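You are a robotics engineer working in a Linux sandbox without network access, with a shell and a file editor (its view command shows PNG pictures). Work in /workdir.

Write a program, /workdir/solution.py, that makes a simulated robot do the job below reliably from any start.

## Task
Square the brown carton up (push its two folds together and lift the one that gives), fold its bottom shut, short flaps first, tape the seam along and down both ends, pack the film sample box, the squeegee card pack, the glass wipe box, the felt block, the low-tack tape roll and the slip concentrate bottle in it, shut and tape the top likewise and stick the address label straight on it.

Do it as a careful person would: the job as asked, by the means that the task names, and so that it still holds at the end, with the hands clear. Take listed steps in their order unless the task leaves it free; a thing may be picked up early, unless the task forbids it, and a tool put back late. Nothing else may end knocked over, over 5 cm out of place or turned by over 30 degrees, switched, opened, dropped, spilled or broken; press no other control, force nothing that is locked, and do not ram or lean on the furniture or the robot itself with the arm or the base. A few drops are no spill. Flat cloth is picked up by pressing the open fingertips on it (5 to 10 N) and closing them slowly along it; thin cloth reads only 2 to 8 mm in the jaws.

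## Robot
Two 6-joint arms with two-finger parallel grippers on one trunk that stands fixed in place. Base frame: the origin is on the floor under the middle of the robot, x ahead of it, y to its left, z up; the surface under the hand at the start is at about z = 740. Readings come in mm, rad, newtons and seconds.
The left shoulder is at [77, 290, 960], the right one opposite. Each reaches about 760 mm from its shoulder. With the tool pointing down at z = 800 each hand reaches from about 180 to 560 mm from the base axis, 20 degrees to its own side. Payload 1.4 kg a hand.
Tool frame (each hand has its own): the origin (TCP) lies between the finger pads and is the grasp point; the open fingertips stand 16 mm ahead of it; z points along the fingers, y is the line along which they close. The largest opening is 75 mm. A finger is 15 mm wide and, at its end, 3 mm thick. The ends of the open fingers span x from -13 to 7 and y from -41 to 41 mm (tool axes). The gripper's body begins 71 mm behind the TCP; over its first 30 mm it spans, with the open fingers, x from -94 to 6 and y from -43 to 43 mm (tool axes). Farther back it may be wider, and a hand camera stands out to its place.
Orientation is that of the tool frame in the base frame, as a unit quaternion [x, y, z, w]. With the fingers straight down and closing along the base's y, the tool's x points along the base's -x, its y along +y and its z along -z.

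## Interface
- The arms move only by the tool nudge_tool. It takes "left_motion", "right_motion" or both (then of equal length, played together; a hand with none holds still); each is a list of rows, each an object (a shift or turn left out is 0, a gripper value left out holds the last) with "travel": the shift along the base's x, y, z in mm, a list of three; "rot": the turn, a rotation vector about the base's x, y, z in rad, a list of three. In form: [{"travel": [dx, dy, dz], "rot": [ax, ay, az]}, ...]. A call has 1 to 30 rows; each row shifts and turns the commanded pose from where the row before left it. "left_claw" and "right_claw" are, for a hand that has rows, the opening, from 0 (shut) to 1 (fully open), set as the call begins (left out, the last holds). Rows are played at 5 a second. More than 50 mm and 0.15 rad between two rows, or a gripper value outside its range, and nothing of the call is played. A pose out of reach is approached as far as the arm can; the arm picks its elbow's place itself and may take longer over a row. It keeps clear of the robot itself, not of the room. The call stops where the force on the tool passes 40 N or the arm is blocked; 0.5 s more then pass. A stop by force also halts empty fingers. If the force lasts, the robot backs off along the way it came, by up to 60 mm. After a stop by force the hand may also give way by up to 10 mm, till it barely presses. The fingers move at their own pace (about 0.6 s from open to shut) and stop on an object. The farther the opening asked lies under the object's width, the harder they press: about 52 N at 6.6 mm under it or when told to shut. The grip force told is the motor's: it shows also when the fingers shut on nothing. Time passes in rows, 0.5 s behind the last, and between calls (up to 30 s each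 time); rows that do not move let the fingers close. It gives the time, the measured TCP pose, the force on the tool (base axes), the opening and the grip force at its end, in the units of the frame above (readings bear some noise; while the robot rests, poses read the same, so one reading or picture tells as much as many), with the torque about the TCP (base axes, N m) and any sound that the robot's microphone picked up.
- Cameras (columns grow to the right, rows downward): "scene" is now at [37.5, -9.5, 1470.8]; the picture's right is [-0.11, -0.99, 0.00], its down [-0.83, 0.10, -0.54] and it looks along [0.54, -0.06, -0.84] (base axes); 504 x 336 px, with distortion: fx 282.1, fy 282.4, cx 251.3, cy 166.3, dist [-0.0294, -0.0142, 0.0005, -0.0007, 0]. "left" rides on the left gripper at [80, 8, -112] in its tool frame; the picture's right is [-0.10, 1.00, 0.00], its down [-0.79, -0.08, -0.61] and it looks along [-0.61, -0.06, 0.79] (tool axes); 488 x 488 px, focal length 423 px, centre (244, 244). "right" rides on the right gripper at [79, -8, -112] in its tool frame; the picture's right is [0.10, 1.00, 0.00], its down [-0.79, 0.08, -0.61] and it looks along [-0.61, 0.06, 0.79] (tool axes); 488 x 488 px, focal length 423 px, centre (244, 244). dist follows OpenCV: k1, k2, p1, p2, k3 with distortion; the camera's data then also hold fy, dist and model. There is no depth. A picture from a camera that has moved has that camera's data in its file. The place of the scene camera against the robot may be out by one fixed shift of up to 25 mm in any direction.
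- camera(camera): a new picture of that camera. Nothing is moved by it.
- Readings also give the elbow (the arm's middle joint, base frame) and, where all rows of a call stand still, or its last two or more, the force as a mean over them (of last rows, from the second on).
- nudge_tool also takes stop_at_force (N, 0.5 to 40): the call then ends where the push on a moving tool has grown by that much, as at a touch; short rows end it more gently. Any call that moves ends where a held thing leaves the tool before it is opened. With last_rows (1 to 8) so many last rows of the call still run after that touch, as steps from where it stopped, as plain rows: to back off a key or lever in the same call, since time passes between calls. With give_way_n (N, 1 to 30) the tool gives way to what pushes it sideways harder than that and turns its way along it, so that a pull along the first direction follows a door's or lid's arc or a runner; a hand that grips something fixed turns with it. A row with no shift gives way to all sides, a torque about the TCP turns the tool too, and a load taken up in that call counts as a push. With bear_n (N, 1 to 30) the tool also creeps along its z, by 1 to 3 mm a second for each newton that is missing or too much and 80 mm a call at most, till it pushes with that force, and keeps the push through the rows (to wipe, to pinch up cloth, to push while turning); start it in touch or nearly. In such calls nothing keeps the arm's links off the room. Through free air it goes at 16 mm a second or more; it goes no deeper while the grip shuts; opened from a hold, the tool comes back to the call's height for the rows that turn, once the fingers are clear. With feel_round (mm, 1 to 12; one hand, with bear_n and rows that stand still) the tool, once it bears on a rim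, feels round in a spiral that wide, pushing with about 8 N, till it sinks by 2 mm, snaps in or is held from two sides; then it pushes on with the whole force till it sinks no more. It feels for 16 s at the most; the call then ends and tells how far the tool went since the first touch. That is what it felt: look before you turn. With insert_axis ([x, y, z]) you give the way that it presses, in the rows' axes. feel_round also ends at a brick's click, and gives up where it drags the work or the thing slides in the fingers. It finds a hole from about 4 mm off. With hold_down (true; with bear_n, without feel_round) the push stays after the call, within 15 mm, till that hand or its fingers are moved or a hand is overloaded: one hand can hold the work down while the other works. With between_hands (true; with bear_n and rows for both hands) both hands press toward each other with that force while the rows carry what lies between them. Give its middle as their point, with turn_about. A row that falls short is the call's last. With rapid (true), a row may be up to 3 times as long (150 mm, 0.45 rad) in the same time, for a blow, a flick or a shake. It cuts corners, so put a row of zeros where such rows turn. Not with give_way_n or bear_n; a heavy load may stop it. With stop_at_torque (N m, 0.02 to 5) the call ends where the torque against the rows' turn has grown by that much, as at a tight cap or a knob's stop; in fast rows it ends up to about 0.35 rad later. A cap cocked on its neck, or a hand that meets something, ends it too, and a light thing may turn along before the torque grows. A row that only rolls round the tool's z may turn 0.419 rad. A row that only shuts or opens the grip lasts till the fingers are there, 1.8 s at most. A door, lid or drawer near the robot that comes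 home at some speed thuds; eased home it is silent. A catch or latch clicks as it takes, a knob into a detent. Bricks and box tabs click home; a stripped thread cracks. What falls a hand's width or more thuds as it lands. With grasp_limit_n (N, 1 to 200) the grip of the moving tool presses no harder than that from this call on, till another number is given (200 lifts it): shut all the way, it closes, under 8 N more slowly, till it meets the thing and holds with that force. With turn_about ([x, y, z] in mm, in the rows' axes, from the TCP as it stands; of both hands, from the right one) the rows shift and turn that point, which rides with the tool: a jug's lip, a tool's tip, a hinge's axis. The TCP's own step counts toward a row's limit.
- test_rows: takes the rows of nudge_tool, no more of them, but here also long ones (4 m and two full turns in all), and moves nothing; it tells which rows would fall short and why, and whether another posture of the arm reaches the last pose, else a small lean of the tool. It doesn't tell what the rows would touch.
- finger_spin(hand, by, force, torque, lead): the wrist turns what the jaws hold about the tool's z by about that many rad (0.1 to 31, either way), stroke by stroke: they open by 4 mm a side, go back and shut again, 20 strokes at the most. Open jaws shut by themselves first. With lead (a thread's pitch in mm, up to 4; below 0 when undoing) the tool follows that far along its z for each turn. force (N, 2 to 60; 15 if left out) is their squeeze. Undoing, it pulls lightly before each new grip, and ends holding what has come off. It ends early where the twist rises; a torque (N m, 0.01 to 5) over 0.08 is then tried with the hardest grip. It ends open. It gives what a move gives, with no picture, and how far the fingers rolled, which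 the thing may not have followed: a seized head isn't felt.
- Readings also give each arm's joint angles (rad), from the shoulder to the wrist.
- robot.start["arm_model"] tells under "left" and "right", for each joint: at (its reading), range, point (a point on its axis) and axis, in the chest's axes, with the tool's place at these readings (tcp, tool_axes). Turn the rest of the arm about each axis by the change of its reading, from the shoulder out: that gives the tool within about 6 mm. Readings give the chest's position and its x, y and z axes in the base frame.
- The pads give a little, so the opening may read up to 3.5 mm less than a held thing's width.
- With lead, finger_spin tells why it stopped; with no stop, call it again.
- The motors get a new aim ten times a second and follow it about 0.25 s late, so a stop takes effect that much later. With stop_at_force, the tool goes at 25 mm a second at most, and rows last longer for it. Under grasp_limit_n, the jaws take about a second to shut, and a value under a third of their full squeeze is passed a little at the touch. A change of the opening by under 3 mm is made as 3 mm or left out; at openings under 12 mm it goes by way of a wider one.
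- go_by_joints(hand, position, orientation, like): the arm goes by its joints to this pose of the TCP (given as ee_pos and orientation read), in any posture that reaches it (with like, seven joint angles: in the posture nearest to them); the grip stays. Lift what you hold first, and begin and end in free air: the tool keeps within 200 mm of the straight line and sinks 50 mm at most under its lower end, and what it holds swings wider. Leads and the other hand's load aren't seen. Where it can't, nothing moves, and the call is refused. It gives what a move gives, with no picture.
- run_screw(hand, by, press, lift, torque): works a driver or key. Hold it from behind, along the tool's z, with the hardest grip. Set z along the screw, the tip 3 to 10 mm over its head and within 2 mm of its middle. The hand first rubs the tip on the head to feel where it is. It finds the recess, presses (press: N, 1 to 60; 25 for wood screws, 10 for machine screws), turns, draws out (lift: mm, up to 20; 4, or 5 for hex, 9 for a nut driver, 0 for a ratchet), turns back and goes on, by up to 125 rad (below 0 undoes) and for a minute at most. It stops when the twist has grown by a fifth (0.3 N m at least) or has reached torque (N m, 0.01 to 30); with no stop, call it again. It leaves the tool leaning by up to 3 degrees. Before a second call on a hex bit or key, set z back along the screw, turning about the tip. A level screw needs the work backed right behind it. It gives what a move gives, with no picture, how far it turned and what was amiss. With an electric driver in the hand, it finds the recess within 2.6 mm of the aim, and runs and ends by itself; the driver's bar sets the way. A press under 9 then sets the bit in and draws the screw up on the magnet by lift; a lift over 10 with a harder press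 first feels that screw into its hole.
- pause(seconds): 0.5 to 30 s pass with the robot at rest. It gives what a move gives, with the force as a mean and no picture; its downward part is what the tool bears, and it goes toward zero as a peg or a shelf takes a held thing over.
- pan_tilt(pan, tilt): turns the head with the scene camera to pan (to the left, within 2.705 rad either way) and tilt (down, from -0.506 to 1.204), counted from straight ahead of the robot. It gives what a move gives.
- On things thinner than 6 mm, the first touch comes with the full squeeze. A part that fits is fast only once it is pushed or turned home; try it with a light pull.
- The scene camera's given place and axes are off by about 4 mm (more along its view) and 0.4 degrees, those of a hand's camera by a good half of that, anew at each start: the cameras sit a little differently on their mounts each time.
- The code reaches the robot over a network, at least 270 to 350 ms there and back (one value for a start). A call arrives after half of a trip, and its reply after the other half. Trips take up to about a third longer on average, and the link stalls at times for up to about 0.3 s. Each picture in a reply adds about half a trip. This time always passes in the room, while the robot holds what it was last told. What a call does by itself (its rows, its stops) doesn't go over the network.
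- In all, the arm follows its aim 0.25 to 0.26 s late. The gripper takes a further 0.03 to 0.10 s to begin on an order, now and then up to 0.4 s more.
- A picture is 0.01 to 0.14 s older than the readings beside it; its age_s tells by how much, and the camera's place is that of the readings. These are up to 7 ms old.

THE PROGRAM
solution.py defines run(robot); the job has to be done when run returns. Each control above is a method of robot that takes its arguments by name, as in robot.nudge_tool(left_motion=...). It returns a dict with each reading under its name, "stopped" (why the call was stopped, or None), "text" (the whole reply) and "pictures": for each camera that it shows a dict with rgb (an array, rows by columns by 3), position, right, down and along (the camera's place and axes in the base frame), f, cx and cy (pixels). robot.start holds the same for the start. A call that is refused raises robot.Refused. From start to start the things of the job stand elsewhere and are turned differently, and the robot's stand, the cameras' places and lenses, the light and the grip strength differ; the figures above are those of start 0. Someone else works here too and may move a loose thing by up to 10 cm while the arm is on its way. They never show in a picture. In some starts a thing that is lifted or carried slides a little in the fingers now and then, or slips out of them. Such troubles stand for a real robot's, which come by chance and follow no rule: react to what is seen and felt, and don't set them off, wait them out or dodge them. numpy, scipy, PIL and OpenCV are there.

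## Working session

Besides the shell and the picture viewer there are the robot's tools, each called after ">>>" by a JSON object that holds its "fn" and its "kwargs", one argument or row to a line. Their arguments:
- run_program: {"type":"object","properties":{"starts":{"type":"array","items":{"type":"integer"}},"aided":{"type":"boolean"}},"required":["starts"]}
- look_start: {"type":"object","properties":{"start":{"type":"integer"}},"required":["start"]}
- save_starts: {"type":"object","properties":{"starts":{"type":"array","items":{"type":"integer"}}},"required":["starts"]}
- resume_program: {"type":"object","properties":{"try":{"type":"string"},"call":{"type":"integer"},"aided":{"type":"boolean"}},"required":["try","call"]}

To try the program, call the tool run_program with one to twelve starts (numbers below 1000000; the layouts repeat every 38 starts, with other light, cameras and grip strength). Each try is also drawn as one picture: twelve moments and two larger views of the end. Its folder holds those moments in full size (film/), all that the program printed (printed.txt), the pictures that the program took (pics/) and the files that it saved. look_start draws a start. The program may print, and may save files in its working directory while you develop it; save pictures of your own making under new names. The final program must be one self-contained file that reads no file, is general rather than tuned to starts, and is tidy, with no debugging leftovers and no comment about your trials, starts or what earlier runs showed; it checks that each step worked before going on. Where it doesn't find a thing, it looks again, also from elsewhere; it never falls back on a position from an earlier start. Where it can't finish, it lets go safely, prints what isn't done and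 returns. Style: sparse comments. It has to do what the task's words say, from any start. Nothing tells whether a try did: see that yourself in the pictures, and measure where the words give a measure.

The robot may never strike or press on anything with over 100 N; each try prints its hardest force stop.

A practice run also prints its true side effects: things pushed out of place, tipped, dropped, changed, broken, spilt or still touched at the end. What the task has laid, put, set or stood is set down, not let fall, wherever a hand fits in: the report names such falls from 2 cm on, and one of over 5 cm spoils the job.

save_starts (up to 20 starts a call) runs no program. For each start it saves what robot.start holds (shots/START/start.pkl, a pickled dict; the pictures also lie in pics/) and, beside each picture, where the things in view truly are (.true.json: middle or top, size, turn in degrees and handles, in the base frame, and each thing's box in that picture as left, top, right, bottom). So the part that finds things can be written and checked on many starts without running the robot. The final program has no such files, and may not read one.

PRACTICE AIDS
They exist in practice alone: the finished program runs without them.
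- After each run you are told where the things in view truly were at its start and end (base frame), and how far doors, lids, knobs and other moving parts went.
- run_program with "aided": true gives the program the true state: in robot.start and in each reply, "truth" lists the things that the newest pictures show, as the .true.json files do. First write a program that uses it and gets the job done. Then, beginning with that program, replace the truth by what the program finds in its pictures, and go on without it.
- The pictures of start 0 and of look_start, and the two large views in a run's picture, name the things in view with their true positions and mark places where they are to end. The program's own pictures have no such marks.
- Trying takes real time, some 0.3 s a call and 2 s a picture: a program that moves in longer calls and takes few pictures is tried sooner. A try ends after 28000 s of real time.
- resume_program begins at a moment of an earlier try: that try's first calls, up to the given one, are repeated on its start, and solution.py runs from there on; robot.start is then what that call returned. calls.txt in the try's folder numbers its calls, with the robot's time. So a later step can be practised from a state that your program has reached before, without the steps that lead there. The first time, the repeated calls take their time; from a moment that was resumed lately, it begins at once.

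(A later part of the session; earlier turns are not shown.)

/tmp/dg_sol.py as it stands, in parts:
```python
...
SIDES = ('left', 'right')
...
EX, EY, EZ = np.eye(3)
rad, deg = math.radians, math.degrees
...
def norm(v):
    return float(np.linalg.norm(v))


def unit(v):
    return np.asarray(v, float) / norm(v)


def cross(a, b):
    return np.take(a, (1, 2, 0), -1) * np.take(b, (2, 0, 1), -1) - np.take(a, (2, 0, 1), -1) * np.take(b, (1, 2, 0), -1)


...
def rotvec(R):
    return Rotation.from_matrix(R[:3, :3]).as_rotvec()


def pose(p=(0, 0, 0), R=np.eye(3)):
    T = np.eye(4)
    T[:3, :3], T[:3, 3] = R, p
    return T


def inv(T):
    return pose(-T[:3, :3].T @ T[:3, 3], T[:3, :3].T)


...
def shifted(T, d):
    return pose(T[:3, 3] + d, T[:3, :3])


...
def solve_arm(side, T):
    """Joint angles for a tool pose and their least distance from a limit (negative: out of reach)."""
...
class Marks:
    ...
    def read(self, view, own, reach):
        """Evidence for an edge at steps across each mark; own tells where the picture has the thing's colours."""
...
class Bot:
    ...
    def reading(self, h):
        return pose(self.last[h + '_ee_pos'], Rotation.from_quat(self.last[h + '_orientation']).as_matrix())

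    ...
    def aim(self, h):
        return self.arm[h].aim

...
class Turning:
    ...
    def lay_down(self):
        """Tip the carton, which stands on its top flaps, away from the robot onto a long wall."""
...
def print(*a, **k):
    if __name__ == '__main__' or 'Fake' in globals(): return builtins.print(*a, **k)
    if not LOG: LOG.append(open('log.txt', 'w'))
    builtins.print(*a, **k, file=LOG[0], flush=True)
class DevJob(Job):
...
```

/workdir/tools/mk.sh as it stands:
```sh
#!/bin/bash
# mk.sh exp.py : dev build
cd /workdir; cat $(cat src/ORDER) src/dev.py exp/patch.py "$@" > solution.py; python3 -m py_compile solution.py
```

>>> {"fn": "resume_program", "kwargs": {
  "try": "081_start73",
  "call": 323,
  "aided": true
}}

```text
start 73: the program ran to its end; ended at 690 s after 14 calls; force stops 0; side effects: none; picture: runs/084_start73/film.png
truly, at the start (base frame, mm): brown carton middle [412.0, -3.0, 742.0], turned -92.0 degrees; film sample box middle [594.0, -68.0, 758.0], turned 101.0 degrees; brown carton inside top [367.0, -1.0, 818.0], turned -92.0 degrees; squeegee card pack middle [254.0, 248.0, 749.0], turned -88.0 degrees; glass wipe box middle [428.0, 387.0, 754.0], turned -130.0 degrees; low-tack tape roll middle [389.0, 185.0, 749.0], turned 4.0 degrees; slip concentrate bottle middle [290.0, 144.0, 775.0], turned -101.0 degrees; address label middle [580.0, -335.0, 815.0], turned -90.0 degrees; red tape gun middle [419.0, -446.0, 769.0], turned 2.0 degrees; brown carton left bottom flap middle [328.0, 36.0, 748.0], turned to 0.0 degrees (shut 90.0, open 0.0); brown carton left wall middle [413.0, 32.0, 748.0], turned to 2.0 degrees (shut 90.0, open 0.0); brown carton front bottom flap middle [323.0, 1.0,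 742.0], turned to 0.0 degrees (shut 90.0, open 0.0); brown carton left top flap middle [498.0, 29.0, 748.0], turned to 0.0 degrees (shut 90.0, open 0.0); brown carton right bottom flap middle [320.0, -184.0, 744.0], turned to -0.0 degrees (shut 90.0, open 0.0); brown carton right wall middle [405.0, -188.0, 744.0], turned to 2.0 degrees (shut 90.0, open 0.0); brown carton front top flap middle [501.0, -6.0, 742.0], turned to 0.0 degrees (shut 90.0, open 0.0)
truly, at the end (base frame, mm): brown carton middle [386.0, -161.0, 866.0], turned -43.0 degrees; film sample box middle [356.0, 450.0, 758.0], turned -122.0 degrees; brown carton inside top [439.0, -105.0, 911.0], turned -43.0 degrees; squeegee card pack middle [502.0, 483.0, 749.0], turned 23.0 degrees; glass wipe box middle [428.0, 387.0, 754.0], turned -130.0 degrees; felt block middle [578.0, 338.0, 752.0], turned 133.0 degrees; low-tack tape roll middle [530.0, 207.0, 749.0], turned 13.0 degrees; slip concentrate bottle middle [347.0, 296.0, 775.0], turned -65.0 degrees; address label middle [580.0, -335.0, 815.0], turned -90.0 degrees; brown carton left wall middle [357.0, -28.0, 866.0], turned to 90.0 degrees (shut 90.0, open 0.0); brown carton right wall middle [520.0, -181.0, 866.0], turned to 90.0 degrees (shut 90.0, open 0.0); brown carton left bottom flap middle [385.0, -54.0, 913.0], turned to 89.9 degrees (shut 90.0, open 0.0); brown carton right bottom flap middle [492.0, -156.0, 910.0], turned to 95.3 degrees (shut 90.0, open 0.0); brown carton left top flap middle [358.0, -29.0, 782.0], turned to 1.0 degrees (shut 90.0, open 0.0); brown carton right top flap middle [520.0, -182.0, 782.0], turned to -0.0 degrees (shut 90.0, open 0.0); brown carton front bottom flap middle [412.0, -133.0, 917.0],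 turned to 90.2 degrees (shut 90.0, open 0.0)
truly, parts that move: brown carton left bottom flap turns from 90 (shut) to 0 (open) degrees: 0 at the start, 0 to 90 on the way, 89.9 at the end; brown carton left wall turns from 90 (shut) to 0 (open) degrees: 2 at the start, 2 to 90 on the way, 90 at the end; brown carton front bottom flap turns from 90 (shut) to 0 (open) degrees: 0 at the start, 0 to 90.3 on the way, 90.2 at the end; brown carton left top flap turns from 90 (shut) to 0 (open) degrees: 0 at the start, 0 to 1 on the way, 1 at the end; brown carton right bottom flap turns from 90 (shut) to 0 (open) degrees: -0 at the start, -0 to 95.5 on the way, 95.3 at the end; brown carton right wall turns from 90 (shut) to 0 (open) degrees: 2 at the start, 2 to 90 on the way, 90 at the end; brown carton front top flap turns from 90 (shut) to 0 (open) degrees: 0 at the start, 0 to 1.1 on the way, 1.1 at the end; brown carton right top flap turns from 90 (shut) to 0 (open) degrees: -0 at the start, -0 to -0 on the way, -0 at the end
TEST every row is in reach
682.9 l 8 cmd [ 35.5 -17.7  56.5] [-10.1  -8.    4.8] moved [4.3 1.9 1.1] [ 0.4 -1.1  0.6] lead 67 13 F [-9.  9.  1.] 
    q [0.953, 0.182, 0.0, 2.377, -0.3, 1.772, 1.754] sent [0.951, 0.186, 2.326, -0.465, 1.84, 1.791]
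682.9 r 8 cmd [-36.7  24.1   1.6] [2.5 9.8 3.7] moved [-2.2  2.7  0. ] [0.3 0.7 0.1] lead 44 8 F [ 9. -7. -0.] 
    q [-0.157, 0.962, 0.0, 1.164, 1.307, 0.813, 1.522] sent [-0.105, 0.93, 1.224, 1.419, 0.791, 1.514]
TEST every row is in reach
685.4 l 4 cmd [ 5.7  7.  31.1] [ 0.2 -1.9 -3.1] moved [-1.3 11.1  7.3] [ 2.2  2.2 -2.9] lead 91 17 F [-1. -1. -0.] stopped in row 4 (left hand): the arm was blocked;
    q [0.911, 0.129, 0.0, 2.353, -0.18, 1.698, 1.696] sent [0.904, 0.103, 2.294, -0.384, 1.762, 1.719]
685.4 r 4 cmd [ 2.1 -6.7 17.9] [ 0.3 -0.2 -3.2] moved [ 1.1 -4.3 14.3] [ 0.3 -0.1 -2.5] lead 43 8 F [-2. -0.  0.] stopped in row 4 (left hand): the arm was blocked;
    q [-0.169, 0.916, 0.0, 1.194, 1.299, 0.799, 1.555] sent [-0.126, 0.87, 1.261, 1.409, 0.771, 1.556]
```

```bash
cd /workdir && cat > exp/blk.py <<'E'
def spy(j,show=SIDES):
    b=j.bot
    raw=b.robot.r
    class W:
        start=raw.start; Refused=raw.Refused
        def __getattr__(s,n): return getattr(raw,n)
        def nudge_tool(s,**k):
            before={h:b.reading(h) for h in SIDES}; q0={h:np.array(b.last[h+'_joint angles']) for h in SIDES}
            r=raw.nudge_tool(**k)
            for h in show:
                rows=k.get(h+'_motion')
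                if rows and b.arm[h].press.any():
                    now=pose(r[h + '_ee_pos'], Rotation.from_quat(r[h + '_orientation']).as_matrix())
                    S=b.arm[h].sent
                    builtins.print('%.1f'%r['time_s'],h[0],len(rows),'cmd',np.sum([x['travel'] for x in rows],0).round(),'moved',(now[:3,3]-before[h][:3,3]).round(),'lead %.0f'%norm(S[:3,3]-now[:3,3]),'%.0f'%deg(norm(rotvec(S@inv(now)))),'F',np.round(r[h+'_contact_force']),(solve_arm(h,S)[0]-solve_arm(h,now)[0]).round(2).tolist(),(r['stopped'] or '')[:50])
            return r
    b.robot=W()
def run(robot):
    j=DevJob(robot); b=j.bot; spy(j,['left'])
    old=b.move
    def move(*a,**k):
        if k.get("press") and k.get("speed"): k['rest']=2
        return old(*a,**k)
    b.move=move
    j.lay_down()
E
tools/mk.sh exp/blk.py
```

```text
(no output)
```

>>> {"fn": "resume_program", "kwargs": {
  "try": "081_start73",
  "call": 323,
  "aided": true
}}

```text
start 73: the program ran to its end; ended at 688 s after 10 calls; force stops 0; side effects: none; picture: runs/085_start73/film.png
truly, at the start (base frame, mm): brown carton middle [412.0, -3.0, 742.0], turned -92.0 degrees; film sample box middle [594.0, -68.0, 758.0], turned 101.0 degrees; brown carton inside top [367.0, -1.0, 818.0], turned -92.0 degrees; squeegee card pack middle [254.0, 248.0, 749.0], turned -88.0 degrees; glass wipe box middle [428.0, 387.0, 754.0], turned -130.0 degrees; low-tack tape roll middle [389.0, 185.0, 749.0], turned 4.0 degrees; slip concentrate bottle middle [290.0, 144.0, 775.0], turned -101.0 degrees; address label middle [580.0, -335.0, 815.0], turned -90.0 degrees; red tape gun middle [419.0, -446.0, 769.0], turned 2.0 degrees; brown carton left bottom flap middle [328.0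, 36.0, 748.0], turned to 0.0 degrees (shut 90.0, open 0.0); brown carton left wall middle [413.0, 32.0, 748.0], turned to 2.0 degrees (shut 90.0, open 0.0); brown carton front bottom flap middle [323.0, 1.0, 742.0], turned to 0.0 degrees (shut 90.0, open 0.0); brown carton left top flap middle [498.0, 29.0, 748.0], turned to 0.0 degrees (shut 90.0, open 0.0); brown carton right bottom flap middle [320.0, -184.0, 744.0], turned to -0.0 degrees (shut 90.0, open 0.0); brown carton right wall middle [405.0, -188.0, 744.0], turned to 2.0 degrees (shut 90.0, open 0.0); brown carton front top flap middle [501.0, -6.0, 742.0], turned to 0.0 degrees (shut 90.0, open 0.0)
truly, at the end (base frame, mm): brown carton middle [386.0, -160.0, 866.0], turned -43.0 degrees; film sample box middle [356.0, 450.0, 758.0], turned -122.0 degrees; brown carton inside top [438.0, -104.0, 911.0], turned -43.0 degrees; squeegee card pack middle [502.0, 483.0, 749.0], turned 23.0 degrees; glass wipe box middle [428.0, 387.0, 754.0], turned -130.0 degrees; felt block middle [578.0, 338.0, 752.0], turned 133.0 degrees; low-tack tape roll middle [530.0, 207.0, 749.0], turned 13.0 degrees; slip concentrate bottle middle [347.0, 296.0, 775.0], turned -65.0 degrees; address label middle [580.0, -335.0, 815.0], turned -90.0 degrees; brown carton left wall middle [357.0, -27.0, 866.0], turned to 90.0 degrees (shut 90.0, open 0.0); brown carton right wall middle [520.0, -180.0, 866.0], turned to 90.0 degrees (shut 90.0, open 0.0); brown carton left bottom flap middle [385.0, -53.0, 913.0], turned to 89.9 degrees (shut 90.0, open 0.0); brown carton right bottom flap middle [492.0, -154.0, 910.0], turned to 95.3 degrees (shut 90.0, open 0.0); brown carton left top flap middle [357.0, -28.0, 782.0], turned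 to 1.0 degrees (shut 90.0, open 0.0); brown carton right top flap middle [520.0, -180.0, 782.0], turned to -0.0 degrees (shut 90.0, open 0.0); brown carton front bottom flap middle [412.0, -132.0, 917.0], turned to 90.2 degrees (shut 90.0, open 0.0)
truly, parts that move: brown carton left bottom flap turns from 90 (shut) to 0 (open) degrees: 0 at the start, 0 to 90 on the way, 89.9 at the end; brown carton left wall turns from 90 (shut) to 0 (open) degrees: 2 at the start, 2 to 90 on the way, 90 at the end; brown carton front bottom flap turns from 90 (shut) to 0 (open) degrees: 0 at the start, 0 to 90.3 on the way, 90.2 at the end; brown carton left top flap turns from 90 (shut) to 0 (open) degrees: 0 at the start, 0 to 1 on the way, 1 at the end; brown carton right bottom flap turns from 90 (shut) to 0 (open) degrees: -0 at the start, -0 to 95.5 on the way, 95.3 at the end; brown carton right wall turns from 90 (shut) to 0 (open) degrees: 2 at the start, 2 to 90 on the way, 90 at the end; brown carton front top flap turns from 90 (shut) to 0 (open) degrees: 0 at the start, 0 to 1.1 on the way, 1.1 at the end; brown carton right top flap turns from 90 (shut) to 0 (open) degrees: -0 at the start, -0 to -0 on the way, -0 at the end
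680.8 l 8 cmd [ 35. -18.  57.] moved [4. 1. 1.] lead 66 13 F [-7.  8.  2.] [-0.0, 0.01, -0.05, -0.17, 0.07, 0.04] 
683.4 l 6 cmd [ 6.  8. 31.] moved [-2. 10.  6.] lead 92 17 F [-2. -0.  0.] [-0.01, -0.03, -0.06, -0.2, 0.07, 0.02] stopped in row 6 (left hand): the arm was blocked;
```

```bash
cd /workdir && python3 - <<'E'
s=open('exp/blk.py').read()
s=s[:s.index('def run')]+'''
class Done(Exception): pass
def run(robot):
    j=DevJob(robot); b=j.bot; spy(j,['left'])
    old=b.move
    def move(*a,**k):
        if k.get("press") and k.get("speed"):
            P={h:unit(b.arm[h].press) for h in SIDES}
            for f in (11,12,13,14,15,16,17,18):
                if old(press={h:f*P[h] for h in SIDES},least=3): break
            raise Done()
        return old(*a,**k)
    b.move=move
    try: j.lay_down()
    except Done: pass
'''
open('exp/blk.py','w').write(s)
E
tools/mk.sh exp/blk.py
```

```text
(no output)
```

>>> {"fn": "resume_program", "kwargs": {
  "try": "081_start73",
  "call": 323,
  "aided": true
}}

```text
start 73: the program ran to its end; ended at 694 s after 15 calls; force stops 0; side effects: kit carton right is still touched; picture: runs/086_start73/film.png
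truly, at the start (base frame, mm): brown carton middle [412.0, -3.0, 742.0], turned -92.0 degrees; film sample box middle [594.0, -68.0, 758.0], turned 101.0 degrees; brown carton inside top [367.0, -1.0, 818.0], turned -92.0 degrees; squeegee card pack middle [254.0, 248.0, 749.0], turned -88.0 degrees; glass wipe box middle [428.0, 387.0, 754.0], turned -130.0 degrees; low-tack tape roll middle [389.0, 185.0, 749.0], turned 4.0 degrees; slip concentrate bottle middle [290.0, 144.0, 775.0], turned -101.0 degrees; address label middle [580.0, -335.0, 815.0], turned -90.0 degrees; red tape gun middle [419.0, -446.0, 769.0], turned 2.0 degrees; brown carton left bottom flap middle [328.0, 36.0, 748.0], turned to 0.0 degrees (shut 90.0, open 0.0); brown carton left wall middle [413.0, 32.0, 748.0], turned to 2.0 degrees (shut 90.0, open 0.0); brown carton front bottom flap middle [323.0, 1.0, 742.0], turned to 0.0 degrees (shut 90.0, open 0.0); brown carton left top flap middle [498.0, 29.0, 748.0], turned to 0.0 degrees (shut 90.0, open 0.0); brown carton right bottom flap middle [320.0, -184.0, 744.0], turned to -0.0 degrees (shut 90.0, open 0.0); brown carton right wall middle [405.0, -188.0, 744.0], turned to 2.0 degrees (shut 90.0, open 0.0); brown carton front top flap middle [501.0, -6.0, 742.0], turned to 0.0 degrees (shut 90.0, open 0.0)
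truly, at the end (base frame, mm): brown carton middle [396.0, -157.0, 866.0], turned -39.0 degrees; film sample box middle [356.0, 450.0, 758.0], turned -122.0 degrees; brown carton inside top [444.0, -97.0, 911.0], turned -39.0 degrees; squeegee card pack middle [502.0, 483.0, 749.0], turned 23.0 degrees; glass wipe box middle [428.0, 387.0, 754.0], turned -130.0 degrees; felt block middle [578.0, 338.0, 752.0], turned 133.0 degrees; low-tack tape roll middle [530.0, 207.0, 749.0], turned 13.0 degrees; slip concentrate bottle middle [347.0, 296.0, 775.0], turned -65.0 degrees; address label middle [580.0, -335.0, 815.0], turned -90.0 degrees; brown carton left wall middle [358.0, -26.0, 866.0], turned to 90.0 degrees (shut 90.0, open 0.0); brown carton right wall middle [531.0, -167.0, 866.0], turned to 90.0 degrees (shut 90.0, open 0.0); brown carton right bottom flap middle [502.0, -143.0, 910.0], turned to 95.4 degrees (shut 90.0, open 0.0); brown carton left bottom flap middle [387.0, -51.0, 913.0], turned to 89.9 degrees (shut 90.0, open 0.0); brown carton left top flap middle [358.0, -27.0, 782.0], turned to 1.0 degrees (shut 90.0, open 0.0); brown carton right top flap middle [531.0, -167.0, 782.0], turned to -0.0 degrees (shut 90.0, open 0.0); brown carton front bottom flap middle [420.0, -127.0, 917.0], turned to 90.2 degrees (shut 90.0, open 0.0)
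truly, parts that move: brown carton left bottom flap turns from 90 (shut) to 0 (open) degrees: 0 at the start, 0 to 90 on the way, 89.9 at the end; brown carton left wall turns from 90 (shut) to 0 (open) degrees: 2 at the start, 2 to 90 on the way, 90 at the end; brown carton front bottom flap turns from 90 (shut) to 0 (open) degrees: 0 at the start, 0 to 90.3 on the way, 90.2 at the end; brown carton left top flap turns from 90 (shut) to 0 (open) degrees: 0 at the start, 0 to 1 on the way, 1 at the end; brown carton right bottom flap turns from 90 (shut) to 0 (open) degrees: -0 at the start, -0 to 95.5 on the way, 95.4 at the end; brown carton right wall turns from 90 (shut) to 0 (open) degrees: 2 at the start, 2 to 90 on the way, 90 at the end; brown carton front top flap turns from 90 (shut) to 0 (open) degrees: 0 at the start, 0 to 1.1 on the way, 1.1 at the end; brown carton right top flap turns from 90 (shut) to 0 (open) degrees: -0 at the start, -0 to -0 on the way, -0 at the end
682.9 l 8 cmd [ 35. -18.  57.] moved [5. 2. 0.] lead 67 13 F [-10.  11.   1.] [0.0, 0.01, -0.06, -0.16, 0.07, 0.04] 
684.4 l 3 cmd [ 3. -1.  6.] moved [0. 0. 0.] lead 74 15 F [-9. 10.  1.] [0.0, 0.01, -0.06, -0.18, 0.07, 0.04] 
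685.9 l 3 cmd [ 3. -1.  6.] moved [ 0. -0.  0.] lead 80 16 F [-9. 10.  0.] [-0.0, 0.0, -0.06, -0.19, 0.08, 0.05] 
687.4 l 3 cmd [ 3. -1.  6.] moved [0. 0. 0.] lead 86 17 F [-11.  11.   0.] [-0.0, 0.0, -0.07, -0.21, 0.08, 0.05] 
688.8 l 3 cmd [ 3. -1.  6.] moved [ 0. -0.  0.] lead 93 19 F [-12.  11.   2.] [-0.0, 0.0, -0.07, -0.23, 0.09, 0.05] 
690.4 l 3 cmd [ 3. -1.  6.] moved [0. 0. 0.] lead 99 20 F [-12.  13.   0.] [-0.0, 0.0, -0.07, -0.25, 0.09, 0.05] 
691.9 l 3 cmd [ 3. -1.  6.] moved [0. 0. 0.] lead 105 21 F [-15.  14.   0.] [-0.01, 0.0, -0.08, -0.26, 0.1, 0.05] 
693.9 l 3 cmd [ 3. -0.  6.] moved [-9.  2. -8.] lead 123 25 F [-1. -1. -0.] [-0.02, 0.0, -0.08, -0.32, 0.12, 0.05] stopped in row 3 (left hand): the arm was blocked;
```

```bash
cd /workdir && python3 - <<'E'
s=open('exp/blk.py').read()
s=s[:s.index('class Done')]+'''
def run(robot):
    j=DevJob(robot); b=j.bot; spy(j,['left'])
    old=j.lead
    j.lead=lambda path,tips,force,speed: old(path,tips,FORCE,speed)
    j.lay_down()
FORCE=8.0
'''
open('exp/blk.py','w').write(s)
E
tools/mk.sh exp/blk.py
```

```text
(no output)
```

>>> {"fn": "resume_program", "kwargs": {
  "try": "081_start73",
  "call": 323,
  "aided": true
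}}

```text
start 73: the program ran to its end; ended at 690 s after 12 calls; force stops 0; side effects: none; picture: runs/087_start73/film.png
truly, at the start (base frame, mm): brown carton middle [412.0, -3.0, 742.0], turned -92.0 degrees; film sample box middle [594.0, -68.0, 758.0], turned 101.0 degrees; brown carton inside top [367.0, -1.0, 818.0], turned -92.0 degrees; squeegee card pack middle [254.0, 248.0, 749.0], turned -88.0 degrees; glass wipe box middle [428.0, 387.0, 754.0], turned -130.0 degrees; low-tack tape roll middle [389.0, 185.0, 749.0], turned 4.0 degrees; slip concentrate bottle middle [290.0, 144.0, 775.0], turned -101.0 degrees; address label middle [580.0, -335.0, 815.0], turned -90.0 degrees; red tape gun middle [419.0, -446.0, 769.0], turned 2.0 degrees; brown carton left bottom flap middle [328.0, 36.0, 748.0], turned to 0.0 degrees (shut 90.0, open 0.0); brown carton left wall middle [413.0, 32.0, 748.0], turned to 2.0 degrees (shut 90.0, open 0.0); brown carton front bottom flap middle [323.0, 1.0, 742.0], turned to 0.0 degrees (shut 90.0, open 0.0); brown carton left top flap middle [498.0, 29.0, 748.0], turned to 0.0 degrees (shut 90.0, open 0.0); brown carton right bottom flap middle [320.0, -184.0, 744.0], turned to -0.0 degrees (shut 90.0, open 0.0); brown carton right wall middle [405.0, -188.0, 744.0], turned to 2.0 degrees (shut 90.0, open 0.0); brown carton front top flap middle [501.0, -6.0, 742.0], turned to 0.0 degrees (shut 90.0, open 0.0)
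truly, at the end (base frame, mm): brown carton middle [391.0, -158.0, 866.0], turned -42.0 degrees; film sample box middle [356.0, 450.0, 758.0], turned -122.0 degrees; brown carton inside top [442.0, -101.0, 911.0], turned -42.0 degrees; squeegee card pack middle [502.0, 483.0, 749.0], turned 23.0 degrees; glass wipe box middle [428.0, 387.0, 754.0], turned -130.0 degrees; felt block middle [578.0, 338.0, 752.0], turned 133.0 degrees; low-tack tape roll middle [530.0, 207.0, 749.0], turned 13.0 degrees; slip concentrate bottle middle [347.0, 296.0, 775.0], turned -65.0 degrees; address label middle [580.0, -335.0, 815.0], turned -90.0 degrees; brown carton left wall middle [359.0, -26.0, 866.0], turned to 90.0 degrees (shut 90.0, open 0.0); brown carton right wall middle [525.0, -176.0, 866.0], turned to 90.0 degrees (shut 90.0, open 0.0); brown carton left bottom flap middle [388.0, -52.0, 913.0], turned to 89.9 degrees (shut 90.0, open 0.0); brown carton right bottom flap middle [497.0, -151.0, 910.0], turned to 95.4 degrees (shut 90.0, open 0.0); brown carton left top flap middle [360.0, -27.0, 782.0], turned to 1.0 degrees (shut 90.0, open 0.0); brown carton right top flap middle [525.0, -176.0, 782.0], turned to -0.0 degrees (shut 90.0, open 0.0); brown carton front bottom flap middle [416.0, -130.0, 917.0], turned to 90.2 degrees (shut 90.0, open 0.0)
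truly, parts that move: brown carton left bottom flap turns from 90 (shut) to 0 (open) degrees: 0 at the start, 0 to 90 on the way, 89.9 at the end; brown carton left wall turns from 90 (shut) to 0 (open) degrees: 2 at the start, 2 to 90 on the way, 90 at the end; brown carton front bottom flap turns from 90 (shut) to 0 (open) degrees: 0 at the start, 0 to 90.3 on the way, 90.2 at the end; brown carton left top flap turns from 90 (shut) to 0 (open) degrees: 0 at the start, 0 to 1 on the way, 1 at the end; brown carton right bottom flap turns from 90 (shut) to 0 (open) degrees: -0 at the start, -0 to 95.5 on the way, 95.4 at the end; brown carton right wall turns from 90 (shut) to 0 (open) degrees: 2 at the start, 2 to 90 on the way, 90 at the end; brown carton front top flap turns from 90 (shut) to 0 (open) degrees: 0 at the start, 0 to 1.1 on the way, 1.1 at the end; brown carton right top flap turns from 90 (shut) to 0 (open) degrees: -0 at the start, -0 to -0 on the way, -0 at the end
682.9 l 8 cmd [ 28. -15.  45.] moved [4. 2. 1.] lead 56 11 F [-8. 11.  1.] [0.01, 0.01, -0.05, -0.14, 0.06, 0.03] 
685.1 l 4 cmd [ 7.  8. 28.] moved [-0.  8.  9.] lead 75 14 F [-0. -1. -1.] [-0.01, -0.02, -0.05, -0.16, 0.05, 0.01] stopped in row 4 (left hand): the arm was blocked
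```

```bash
cd /workdir && sed -i 's/old(path,tips,FORCE,speed)/old(path[:1]+path[2:],tips,FORCE,speed)/; s/FORCE=8.0/FORCE=10.0/' exp/blk.py && tools/mk.sh exp/blk.py
```

```text
(no output)
```

>>> {"fn": "resume_program", "kwargs": {
  "try": "081_start73",
  "call": 323,
  "aided": true
}}

```text
start 73: the program ran to its end; ended at 691 s after 12 calls; force stops 0; side effects: none; picture: runs/088_start73/film.png
truly, at the start (base frame, mm): brown carton middle [412.0, -3.0, 742.0], turned -92.0 degrees; film sample box middle [594.0, -68.0, 758.0], turned 101.0 degrees; brown carton inside top [367.0, -1.0, 818.0], turned -92.0 degrees; squeegee card pack middle [254.0, 248.0, 749.0], turned -88.0 degrees; glass wipe box middle [428.0, 387.0, 754.0], turned -130.0 degrees; low-tack tape roll middle [389.0, 185.0, 749.0], turned 4.0 degrees; slip concentrate bottle middle [290.0, 144.0, 775.0], turned -101.0 degrees; address label middle [580.0, -335.0, 815.0], turned -90.0 degrees; red tape gun middle [419.0, -446.0, 769.0], turned 2.0 degrees; brown carton left bottom flap middle [328.0, 36.0, 748.0], turned to 0.0 degrees (shut 90.0, open 0.0); brown carton left wall middle [413.0, 32.0, 748.0], turned to 2.0 degrees (shut 90.0, open 0.0); brown carton front bottom flap middle [323.0, 1.0, 742.0], turned to 0.0 degrees (shut 90.0, open 0.0); brown carton left top flap middle [498.0, 29.0, 748.0], turned to 0.0 degrees (shut 90.0, open 0.0); brown carton right bottom flap middle [320.0, -184.0, 744.0], turned to -0.0 degrees (shut 90.0, open 0.0); brown carton right wall middle [405.0, -188.0, 744.0], turned to 2.0 degrees (shut 90.0, open 0.0); brown carton front top flap middle [501.0, -6.0, 742.0], turned to 0.0 degrees (shut 90.0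, open 0.0)
truly, at the end (base frame, mm): brown carton middle [370.0, -175.0, 866.0], turned -45.0 degrees; film sample box middle [356.0, 450.0, 758.0], turned -122.0 degrees; brown carton inside top [424.0, -121.0, 911.0], turned -45.0 degrees; squeegee card pack middle [502.0, 483.0, 749.0], turned 23.0 degrees; glass wipe box middle [428.0, 387.0, 754.0], turned -130.0 degrees; felt block middle [578.0, 338.0, 752.0], turned 133.0 degrees; low-tack tape roll middle [530.0, 207.0, 749.0], turned 13.0 degrees; slip concentrate bottle middle [347.0, 296.0, 775.0], turned -65.0 degrees; address label middle [580.0, -335.0, 815.0], turned -90.0 degrees; brown carton left wall middle [345.0, -42.0, 866.0], turned to 90.0 degrees (shut 90.0, open 0.0); brown carton right wall middle [504.0, -200.0, 866.0], turned to 90.0 degrees (shut 90.0, open 0.0); brown carton left bottom flap middle [372.0, -69.0, 913.0], turned to 89.9 degrees (shut 90.0, open 0.0); brown carton right bottom flap middle [477.0, -173.0, 910.0], turned to 95.2 degrees (shut 90.0, open 0.0); brown carton left top flap middle [346.0, -42.0, 782.0], turned to 1.0 degrees (shut 90.0, open 0.0); brown carton right top flap middle [503.0, -200.0, 782.0], turned to -0.0 degrees (shut 90.0, open 0.0); brown carton front bottom flap middle [397.0, -148.0, 917.0], turned to 90.2 degrees (shut 90.0, open 0.0)
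truly, parts that move: brown carton left bottom flap turns from 90 (shut) to 0 (open) degrees: 0 at the start, 0 to 90 on the way, 89.9 at the end; brown carton left wall turns from 90 (shut) to 0 (open) degrees: 2 at the start, 2 to 90 on the way, 90 at the end; brown carton front bottom flap turns from 90 (shut) to 0 (open) degrees: 0 at the start, 0 to 90.3 on the way, 90.2 at the end; brown carton left top flap turns from 90 (shut) to 0 (open) degrees: 0 at the start, 0 to 1 on the way, 1 at the end; brown carton right bottom flap turns from 90 (shut) to 0 (open) degrees: -0 at the start, -0 to 95.5 on the way, 95.2 at the end; brown carton right wall turns from 90 (shut) to 0 (open) degrees: 2 at the start, 2 to 90 on the way, 90 at the end; brown carton front top flap turns from 90 (shut) to 0 (open) degrees: 0 at the start, 0 to 1.1 on the way, 1.1 at the end; brown carton right top flap turns from 90 (shut) to 0 (open) degrees: -0 at the start, -0 to -0 on the way, -0 at the end
682.8 l 8 cmd [ 35. -18.  57.] moved [6. 2. 1.] lead 68 13 F [-10.  11.   0.] [0.0, 0.01, -0.06, -0.16, 0.07, 0.04] 
685.6 l 7 cmd [14. 17. 45.] moved [ 7. 18. 23.] lead 90 17 F [ 0. -1. -1.] [-0.01, -0.02, -0.06, -0.21, 0.05, 0.02] stopped in row 7 (left hand): the arm was blocked;
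```

```bash
cd /workdir && python3 - <<'E'
s=open('exp/blk.py').read()
s=s[:s.index('def run')].replace("'lead %.0f'%norm(S[:3,3]-now[:3,3])","'lead %.0f'%norm(S[:3,3]-now[:3,3]),(S[:3,3]-now[:3,3]).round()")+'''
def run(robot):
    j=DevJob(robot); b=j.bot; spy(j,['left'])
    old=b.move
    def move(*a,**k):
        b.most_rows=26
        if k.get("press") and k.get("speed"): k['speed']=12; b.most_rows=1
        return old(*a,**k)
    b.move=move
    j.lay_down()
'''
open('exp/blk.py','w').write(s)
E
tools/mk.sh exp/blk.py
```

```text
(no output)
```

>>> {"fn": "resume_program", "kwargs": {
  "try": "081_start73",
  "call": 323,
  "aided": true
}}

```text
start 73: the program ran to its end; ended at 687 s after 10 calls; force stops 0; side effects: none; picture: runs/089_start73/film.png
truly, at the start (base frame, mm): brown carton middle [412.0, -3.0, 742.0], turned -92.0 degrees; film sample box middle [594.0, -68.0, 758.0], turned 101.0 degrees; brown carton inside top [367.0, -1.0, 818.0], turned -92.0 degrees; squeegee card pack middle [254.0, 248.0, 749.0], turned -88.0 degrees; glass wipe box middle [428.0, 387.0, 754.0], turned -130.0 degrees; low-tack tape roll middle [389.0, 185.0, 749.0], turned 4.0 degrees; slip concentrate bottle middle [290.0, 144.0, 775.0], turned -101.0 degrees; address label middle [580.0, -335.0, 815.0], turned -90.0 degrees; red tape gun middle [419.0, -446.0, 769.0], turned 2.0 degrees; brown carton left bottom flap middle [328.0, 36.0, 748.0], turned to 0.0 degrees (shut 90.0, open 0.0); brown carton left wall middle [413.0, 32.0, 748.0], turned to 2.0 degrees (shut 90.0, open 0.0); brown carton front bottom flap middle [323.0, 1.0, 742.0], turned to 0.0 degrees (shut 90.0, open 0.0); brown carton left top flap middle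 [498.0, 29.0, 748.0], turned to 0.0 degrees (shut 90.0, open 0.0); brown carton right bottom flap middle [320.0, -184.0, 744.0], turned to -0.0 degrees (shut 90.0, open 0.0); brown carton right wall middle [405.0, -188.0, 744.0], turned to 2.0 degrees (shut 90.0, open 0.0); brown carton front top flap middle [501.0, -6.0, 742.0], turned to 0.0 degrees (shut 90.0, open 0.0)
truly, at the end (base frame, mm): brown carton middle [396.0, -156.0, 866.0], turned -39.0 degrees; film sample box middle [356.0, 450.0, 758.0], turned -122.0 degrees; brown carton inside top [445.0, -96.0, 911.0], turned -39.0 degrees; squeegee card pack middle [502.0, 483.0, 749.0], turned 23.0 degrees; glass wipe box middle [428.0, 387.0, 754.0], turned -130.0 degrees; felt block middle [578.0, 338.0, 752.0], turned 133.0 degrees; low-tack tape roll middle [530.0, 207.0, 749.0], turned 13.0 degrees; slip concentrate bottle middle [347.0, 296.0, 775.0], turned -65.0 degrees; address label middle [580.0, -335.0, 815.0], turned -90.0 degrees; brown carton left wall middle [359.0, -25.0, 866.0], turned to 90.0 degrees (shut 90.0, open 0.0); brown carton right wall middle [531.0, -167.0, 866.0], turned to 90.0 degrees (shut 90.0, open 0.0); brown carton left bottom flap middle [388.0, -49.0, 913.0], turned to 90.0 degrees (shut 90.0, open 0.0); brown carton right bottom flap middle [502.0, -143.0, 910.0], turned to 95.5 degrees (shut 90.0, open 0.0); brown carton left top flap middle [359.0, -25.0, 782.0], turned to 1.0 degrees (shut 90.0, open 0.0); brown carton right top flap middle [531.0, -167.0, 782.0], turned to -0.0 degrees (shut 90.0, open 0.0); brown carton front bottom flap middle [420.0, -126.0, 917.0], turned to 90.2 degrees (shut 90.0, open 0.0)
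truly, parts that move: brown carton left bottom flap turns from 90 (shut) to 0 (open) degrees: 0 at the start, 0 to 90 on the way, 90 at the end; brown carton left wall turns from 90 (shut) to 0 (open) degrees: 2 at the start, 2 to 90 on the way, 90 at the end; brown carton front bottom flap turns from 90 (shut) to 0 (open) degrees: 0 at the start, 0 to 90.3 on the way, 90.2 at the end; brown carton left top flap turns from 90 (shut) to 0 (open) degrees: 0 at the start, 0 to 1 on the way, 1 at the end; brown carton right bottom flap turns from 90 (shut) to 0 (open) degrees: -0 at the start, -0 to 95.5 on the way, 95.5 at the end; brown carton right wall turns from 90 (shut) to 0 (open) degrees: 2 at the start, 2 to 90 on the way, 90 at the end; brown carton front top flap turns from 90 (shut) to 0 (open) degrees: 0 at the start, 0 to 1.1 on the way, 1.1 at the end; brown carton right top flap turns from 90 (shut) to 0 (open) degrees: -0 at the start, -0 to -0 on the way, -0 at the end
680.6 l 8 cmd [ 35. -18.  57.] moved [4. 2. 0.] lead 67 [ 32. -23.  54.] 13 F [-8.  8.  3.] [-0.0, 0.01, -0.05, -0.16, 0.07, 0.04] 
682.2 l 1 cmd [ 1.  1. 12.] moved [-7.  1. -6.] lead 85 [ 40. -23.  72.] 16 F [-0. -1. -0.] [-0.01, -0.02, -0.06, -0.19, 0.07, 0.03] stopped in row 1 (left hand): the arm was blocked;
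```

```bash
cd /workdir && python3 - <<'E'
s=open('exp/blk.py').read()
s=s[:s.index('def run')]+'''
def run(robot):
    j=DevJob(robot); b=j.bot; spy(j,['left'])
    old=b.play
    def play(tracks,claw,options):
        if all(t[0][1].any() and t[-1][1].any() for t in tracks.values()):
            tracks={h:t[:-1]+[(t[-1][0],t[-1][1]*0.92),t[-1]] for h,t in tracks.items()}
        return old(tracks,claw,options)
    b.play=play
    j.lay_down()
'''
open('exp/blk.py','w').write(s)
E
tools/mk.sh exp/blk.py
```

```text
(no output)
```

>>> {"fn": "resume_program", "kwargs": {
  "try": "081_start73",
  "call": 323,
  "aided": true
}}

```text
start 73: the program ran to its end; ended at 688 s after 10 calls; force stops 0; side effects: none; picture: runs/090_start73/film.png
truly, at the start (base frame, mm): brown carton middle [412.0, -3.0, 742.0], turned -92.0 degrees; film sample box middle [594.0, -68.0, 758.0], turned 101.0 degrees; brown carton inside top [367.0, -1.0, 818.0], turned -92.0 degrees; squeegee card pack middle [254.0, 248.0, 749.0], turned -88.0 degrees; glass wipe box middle [428.0, 387.0, 754.0], turned -130.0 degrees; low-tack tape roll middle [389.0, 185.0, 749.0], turned 4.0 degrees; slip concentrate bottle middle [290.0, 144.0, 775.0], turned -101.0 degrees; address label middle [580.0, -335.0, 815.0], turned -90.0 degrees; red tape gun middle [419.0, -446.0, 769.0], turned 2.0 degrees; brown carton left bottom flap middle [328.0, 36.0, 748.0], turned to 0.0 degrees (shut 90.0, open 0.0); brown carton left wall middle [413.0, 32.0, 748.0], turned to 2.0 degrees (shut 90.0, open 0.0); brown carton front bottom flap middle [323.0, 1.0, 742.0], turned to 0.0 degrees (shut 90.0, open 0.0); brown carton left top flap middle [498.0, 29.0, 748.0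], turned to 0.0 degrees (shut 90.0, open 0.0); brown carton right bottom flap middle [320.0, -184.0, 744.0], turned to -0.0 degrees (shut 90.0, open 0.0); brown carton right wall middle [405.0, -188.0, 744.0], turned to 2.0 degrees (shut 90.0, open 0.0); brown carton front top flap middle [501.0, -6.0, 742.0], turned to 0.0 degrees (shut 90.0, open 0.0)
truly, at the end (base frame, mm): brown carton middle [385.0, -161.0, 866.0], turned -43.0 degrees; film sample box middle [356.0, 450.0, 758.0], turned -122.0 degrees; brown carton inside top [438.0, -104.0, 911.0], turned -43.0 degrees; squeegee card pack middle [502.0, 483.0, 749.0], turned 23.0 degrees; glass wipe box middle [428.0, 387.0, 754.0], turned -130.0 degrees; felt block middle [578.0, 338.0, 752.0], turned 133.0 degrees; low-tack tape roll middle [530.0, 207.0, 749.0], turned 13.0 degrees; slip concentrate bottle middle [347.0, 296.0, 775.0], turned -65.0 degrees; address label middle [580.0, -335.0, 815.0], turned -90.0 degrees; brown carton left wall middle [356.0, -28.0, 866.0], turned to 90.0 degrees (shut 90.0, open 0.0); brown carton right wall middle [520.0, -181.0, 866.0], turned to 90.0 degrees (shut 90.0, open 0.0); brown carton left bottom flap middle [384.0, -54.0, 913.0], turned to 89.9 degrees (shut 90.0, open 0.0); brown carton right bottom flap middle [492.0, -155.0, 910.0], turned to 95.3 degrees (shut 90.0, open 0.0); brown carton left top flap middle [357.0, -28.0, 782.0], turned to 1.0 degrees (shut 90.0, open 0.0); brown carton right top flap middle [519.0, -181.0, 782.0], turned to -0.0 degrees (shut 90.0, open 0.0); brown carton front bottom flap middle [411.0, -133.0, 917.0], turned to 90.2 degrees (shut 90.0, open 0.0)
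truly, parts that move: brown carton left bottom flap turns from 90 (shut) to 0 (open) degrees: 0 at the start, 0 to 90 on the way, 89.9 at the end; brown carton left wall turns from 90 (shut) to 0 (open) degrees: 2 at the start, 2 to 90 on the way, 90 at the end; brown carton front bottom flap turns from 90 (shut) to 0 (open) degrees: 0 at the start, 0 to 90.3 on the way, 90.2 at the end; brown carton left top flap turns from 90 (shut) to 0 (open) degrees: 0 at the start, 0 to 1 on the way, 1 at the end; brown carton right bottom flap turns from 90 (shut) to 0 (open) degrees: -0 at the start, -0 to 95.5 on the way, 95.3 at the end; brown carton right wall turns from 90 (shut) to 0 (open) degrees: 2 at the start, 2 to 90 on the way, 90 at the end; brown carton front top flap turns from 90 (shut) to 0 (open) degrees: 0 at the start, 0 to 1.1 on the way, 1.1 at the end; brown carton right top flap turns from 90 (shut) to 0 (open) degrees: -0 at the start, -0 to -0 on the way, -0 at the end
680.3 l 8 cmd [ 35. -18.  57.] moved [ 4.  2. -0.] lead 67 [ 32. -23.  54.] 13 F [-7.  9.  3.] [-0.0, 0.01, -0.05, -0.17, 0.07, 0.04] 
682.7 l 5 cmd [ 6.  7. 31.] moved [-2. 10.  8.] lead 91 [ 40. -26.  77.] 17 F [-0. -1. -0.] [-0.01, -0.03, -0.06, -0.21, 0.06, 0.02] stopped in row 5 (left hand): the arm was blocked;
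```

```bash
cd /workdir && python3 - <<'E'
s=open('exp/blk.py').read()
s=s[:s.index('def run')]+'''
def run(robot):
    j=DevJob(robot); b=j.bot; spy(j,['left'])
    old=j.lead
    j.lead=lambda path,tips,force,speed: old(path,tips,12.5,speed)
    j.lay_down()
'''
open('exp/blk.py','w').write(s)
E
tools/mk.sh exp/blk.py
```

```text
(no output)
```

>>> {"fn": "resume_program", "kwargs": {
  "try": "081_start73",
  "call": 323,
  "aided": true
}}

```text
start 73: the program ran to its end; ended at 687 s after 10 calls; force stops 0; side effects: none; picture: runs/091_start73/film.png
truly, at the start (base frame, mm): brown carton middle [412.0, -3.0, 742.0], turned -92.0 degrees; film sample box middle [594.0, -68.0, 758.0], turned 101.0 degrees; brown carton inside top [367.0, -1.0, 818.0], turned -92.0 degrees; squeegee card pack middle [254.0, 248.0, 749.0], turned -88.0 degrees; glass wipe box middle [428.0, 387.0, 754.0], turned -130.0 degrees; low-tack tape roll middle [389.0, 185.0, 749.0], turned 4.0 degrees; slip concentrate bottle middle [290.0, 144.0, 775.0], turned -101.0 degrees; address label middle [580.0, -335.0, 815.0], turned -90.0 degrees; red tape gun middle [419.0, -446.0, 769.0], turned 2.0 degrees; brown carton left bottom flap middle [328.0, 36.0, 748.0], turned to 0.0 degrees (shut 90.0, open 0.0); brown carton left wall middle [413.0, 32.0, 748.0], turned to 2.0 degrees (shut 90.0, open 0.0); brown carton front bottom flap middle [323.0, 1.0, 742.0], turned to 0.0 degrees (shut 90.0, open 0.0); brown carton left top flap middle [498.0, 29.0, 748.0], turned to 0.0 degrees (shut 90.0, open 0.0); brown carton right bottom flap middle [320.0, -184.0, 744.0], turned to -0.0 degrees (shut 90.0, open 0.0); brown carton right wall middle [405.0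, -188.0, 744.0], turned to 2.0 degrees (shut 90.0, open 0.0); brown carton front top flap middle [501.0, -6.0, 742.0], turned to 0.0 degrees (shut 90.0, open 0.0)
truly, at the end (base frame, mm): brown carton middle [387.0, -156.0, 866.0], turned -44.0 degrees; film sample box middle [356.0, 450.0, 758.0], turned -122.0 degrees; brown carton inside top [440.0, -101.0, 911.0], turned -44.0 degrees; squeegee card pack middle [502.0, 483.0, 749.0], turned 23.0 degrees; glass wipe box middle [428.0, 387.0, 754.0], turned -130.0 degrees; felt block middle [578.0, 338.0, 752.0], turned 133.0 degrees; low-tack tape roll middle [530.0, 207.0, 749.0], turned 13.0 degrees; slip concentrate bottle middle [347.0, 296.0, 775.0], turned -65.0 degrees; address label middle [580.0, -335.0, 815.0], turned -90.0 degrees; brown carton left wall middle [360.0, -23.0, 866.0], turned to 90.0 degrees (shut 90.0, open 0.0); brown carton right wall middle [521.0, -179.0, 866.0], turned to 90.0 degrees (shut 90.0, open 0.0); brown carton left bottom flap middle [387.0, -50.0, 913.0], turned to 89.9 degrees (shut 90.0, open 0.0); brown carton right bottom flap middle [493.0, -153.0, 910.0], turned to 95.1 degrees (shut 90.0, open 0.0); brown carton left top flap middle [360.0, -24.0, 782.0], turned to 1.0 degrees (shut 90.0, open 0.0); brown carton right top flap middle [520.0, -179.0, 782.0], turned to -0.0 degrees (shut 90.0, open 0.0); brown carton front bottom flap middle [413.0, -129.0, 917.0], turned to 90.2 degrees (shut 90.0, open 0.0)
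truly, parts that move: brown carton left bottom flap turns from 90 (shut) to 0 (open) degrees: 0 at the start, 0 to 90 on the way, 89.9 at the end; brown carton left wall turns from 90 (shut) to 0 (open) degrees: 2 at the start, 2 to 90 on the way, 90 at the end; brown carton front bottom flap turns from 90 (shut) to 0 (open) degrees: 0 at the start, 0 to 90.3 on the way, 90.2 at the end; brown carton left top flap turns from 90 (shut) to 0 (open) degrees: 0 at the start, 0 to 1 on the way, 1 at the end; brown carton right bottom flap turns from 90 (shut) to 0 (open) degrees: -0 at the start, -0 to 95.5 on the way, 95.1 at the end; brown carton right wall turns from 90 (shut) to 0 (open) degrees: 2 at the start, 2 to 90 on the way, 90 at the end; brown carton front top flap turns from 90 (shut) to 0 (open) degrees: 0 at the start, 0 to 1.1 on the way, 1.1 at the end; brown carton right top flap turns from 90 (shut) to 0 (open) degrees: -0 at the start, -0 to -0 on the way, -0 at the end
680.4 l 8 cmd [ 43. -20.  71.] moved [5. 2. 2.] lead 82 [ 39. -26.  68.] 16 F [-12.  13.   0.] [-0.01, 0.0, -0.06, -0.2, 0.08, 0.05] 
682.6 l 4 cmd [ 5.  7. 31.] moved [-4. 11.  5.] lead 109 [ 47. -30.  94.] 21 F [-2. -1. -0.] [-0.02, -0.03, -0.07, -0.25, 0.07, 0.03] stopped in row 4 (left hand): the arm was blocked;
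```

```bash
cd /workdir && python3 - <<'E'
s=open('exp/blk.py').read()
s=s[:s.index('def run')]+'''
def run(robot):
    j=DevJob(robot); b=j.bot; spy(j,['left'])
    old=b.move
    class Done(Exception): pass
    def move(*a,**k):
        if k.get("press") and k.get("speed"):
            A={h:b.aim(h) for h in SIDES}; P={h:b.arm[h].press for h in SIDES}
            ahead=cross(EZ,unit(P['left']))
            for name,d in (('ahead',10*ahead),('back',0*ahead),('down',-3*EZ),('zero',-1*EZ),('up',0*EZ),('up',2*EZ),('up',6*EZ)):
                builtins.print(name)
                if old(**{h:shifted(A[h],d) for h in SIDES},least=2): break
            raise Done()
        return old(*a,**k)
    b.move=move
    try: j.lay_down()
    except Done: pass
'''
open('exp/blk.py','w').write(s)
E
tools/mk.sh exp/blk.py
```

```text
(no output)
```

>>> {"fn": "resume_program", "kwargs": {
  "try": "081_start73",
  "call": 323,
  "aided": true
}}

```text
start 73: the program ran to its end; ended at 685 s after 9 calls; force stops 0; side effects: none; picture: runs/092_start73/film.png
truly, at the start (base frame, mm): brown carton middle [412.0, -3.0, 742.0], turned -92.0 degrees; film sample box middle [594.0, -68.0, 758.0], turned 101.0 degrees; brown carton inside top [367.0, -1.0, 818.0], turned -92.0 degrees; squeegee card pack middle [254.0, 248.0, 749.0], turned -88.0 degrees; glass wipe box middle [428.0, 387.0, 754.0], turned -130.0 degrees; low-tack tape roll middle [389.0, 185.0, 749.0], turned 4.0 degrees; slip concentrate bottle middle [290.0, 144.0, 775.0], turned -101.0 degrees; address label middle [580.0, -335.0, 815.0], turned -90.0 degrees; red tape gun middle [419.0, -446.0, 769.0], turned 2.0 degrees; brown carton left bottom flap middle [328.0, 36.0, 748.0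], turned to 0.0 degrees (shut 90.0, open 0.0); brown carton left wall middle [413.0, 32.0, 748.0], turned to 2.0 degrees (shut 90.0, open 0.0); brown carton front bottom flap middle [323.0, 1.0, 742.0], turned to 0.0 degrees (shut 90.0, open 0.0); brown carton left top flap middle [498.0, 29.0, 748.0], turned to 0.0 degrees (shut 90.0, open 0.0); brown carton right bottom flap middle [320.0, -184.0, 744.0], turned to -0.0 degrees (shut 90.0, open 0.0); brown carton right wall middle [405.0, -188.0, 744.0], turned to 2.0 degrees (shut 90.0, open 0.0); brown carton front top flap middle [501.0, -6.0, 742.0], turned to 0.0 degrees (shut 90.0, open 0.0)
truly, at the end (base frame, mm): brown carton middle [403.0, -150.0, 866.0], turned -39.0 degrees; film sample box middle [356.0, 450.0, 758.0], turned -122.0 degrees; brown carton inside top [451.0, -90.0, 911.0], turned -39.0 degrees; squeegee card pack middle [502.0, 483.0, 749.0], turned 23.0 degrees; glass wipe box middle [428.0, 387.0, 754.0], turned -130.0 degrees; felt block middle [578.0, 338.0, 752.0], turned 133.0 degrees; low-tack tape roll middle [530.0, 207.0, 749.0], turned 13.0 degrees; slip concentrate bottle middle [347.0, 296.0, 775.0], turned -65.0 degrees; address label middle [580.0, -335.0, 815.0], turned -90.0 degrees; brown carton left wall middle [363.0, -20.0, 866.0], turned to 90.0 degrees (shut 90.0, open 0.0); brown carton right wall middle [538.0, -159.0, 866.0], turned to 90.0 degrees (shut 90.0, open 0.0); brown carton right bottom flap middle [508.0, -136.0, 910.0], turned to 95.4 degrees (shut 90.0, open 0.0); brown carton left bottom flap middle [393.0, -44.0, 913.0], turned to 90.0 degrees (shut 90.0, open 0.0); brown carton left top flap middle [364.0, -20.0, 782.0], turned to 1.0 degrees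 (shut 90.0, open 0.0); brown carton right top flap middle [538.0, -160.0, 782.0], turned to -0.0 degrees (shut 90.0, open 0.0); brown carton front bottom flap middle [427.0, -120.0, 917.0], turned to 90.2 degrees (shut 90.0, open 0.0)
truly, parts that move: brown carton left bottom flap turns from 90 (shut) to 0 (open) degrees: 0 at the start, 0 to 90 on the way, 90 at the end; brown carton left wall turns from 90 (shut) to 0 (open) degrees: 2 at the start, 2 to 90 on the way, 90 at the end; brown carton front bottom flap turns from 90 (shut) to 0 (open) degrees: 0 at the start, 0 to 90.3 on the way, 90.2 at the end; brown carton left top flap turns from 90 (shut) to 0 (open) degrees: 0 at the start, 0 to 1 on the way, 1 at the end; brown carton right bottom flap turns from 90 (shut) to 0 (open) degrees: -0 at the start, -0 to 95.5 on the way, 95.4 at the end; brown carton right wall turns from 90 (shut) to 0 (open) degrees: 2 at the start, 2 to 90 on the way, 90 at the end; brown carton front top flap turns from 90 (shut) to 0 (open) degrees: 0 at the start, 0 to 1.1 on the way, 1.1 at the end; brown carton right top flap turns from 90 (shut) to 0 (open) degrees: -0 at the start, -0 to -0 on the way, -0 at the end
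682.9 l 8 cmd [ 35. -18.  57.] moved [5. 2. 1.] lead 68 [ 30. -24.  56.] 14 F [-10.  10.   0.] [0.0, 0.0, -0.05, -0.16, 0.07, 0.04] 
ahead
684.6 l 2 cmd [ 6. 12.  5.] moved [-2.  7. -7.] lead 80 [ 38. -20.  68.] 16 F [ 0. -1. -1.] [-0.01, -0.02, -0.03, -0.21, 0.07, 0.02] stopped in row 2 (left hand): the arm was blocked;
```

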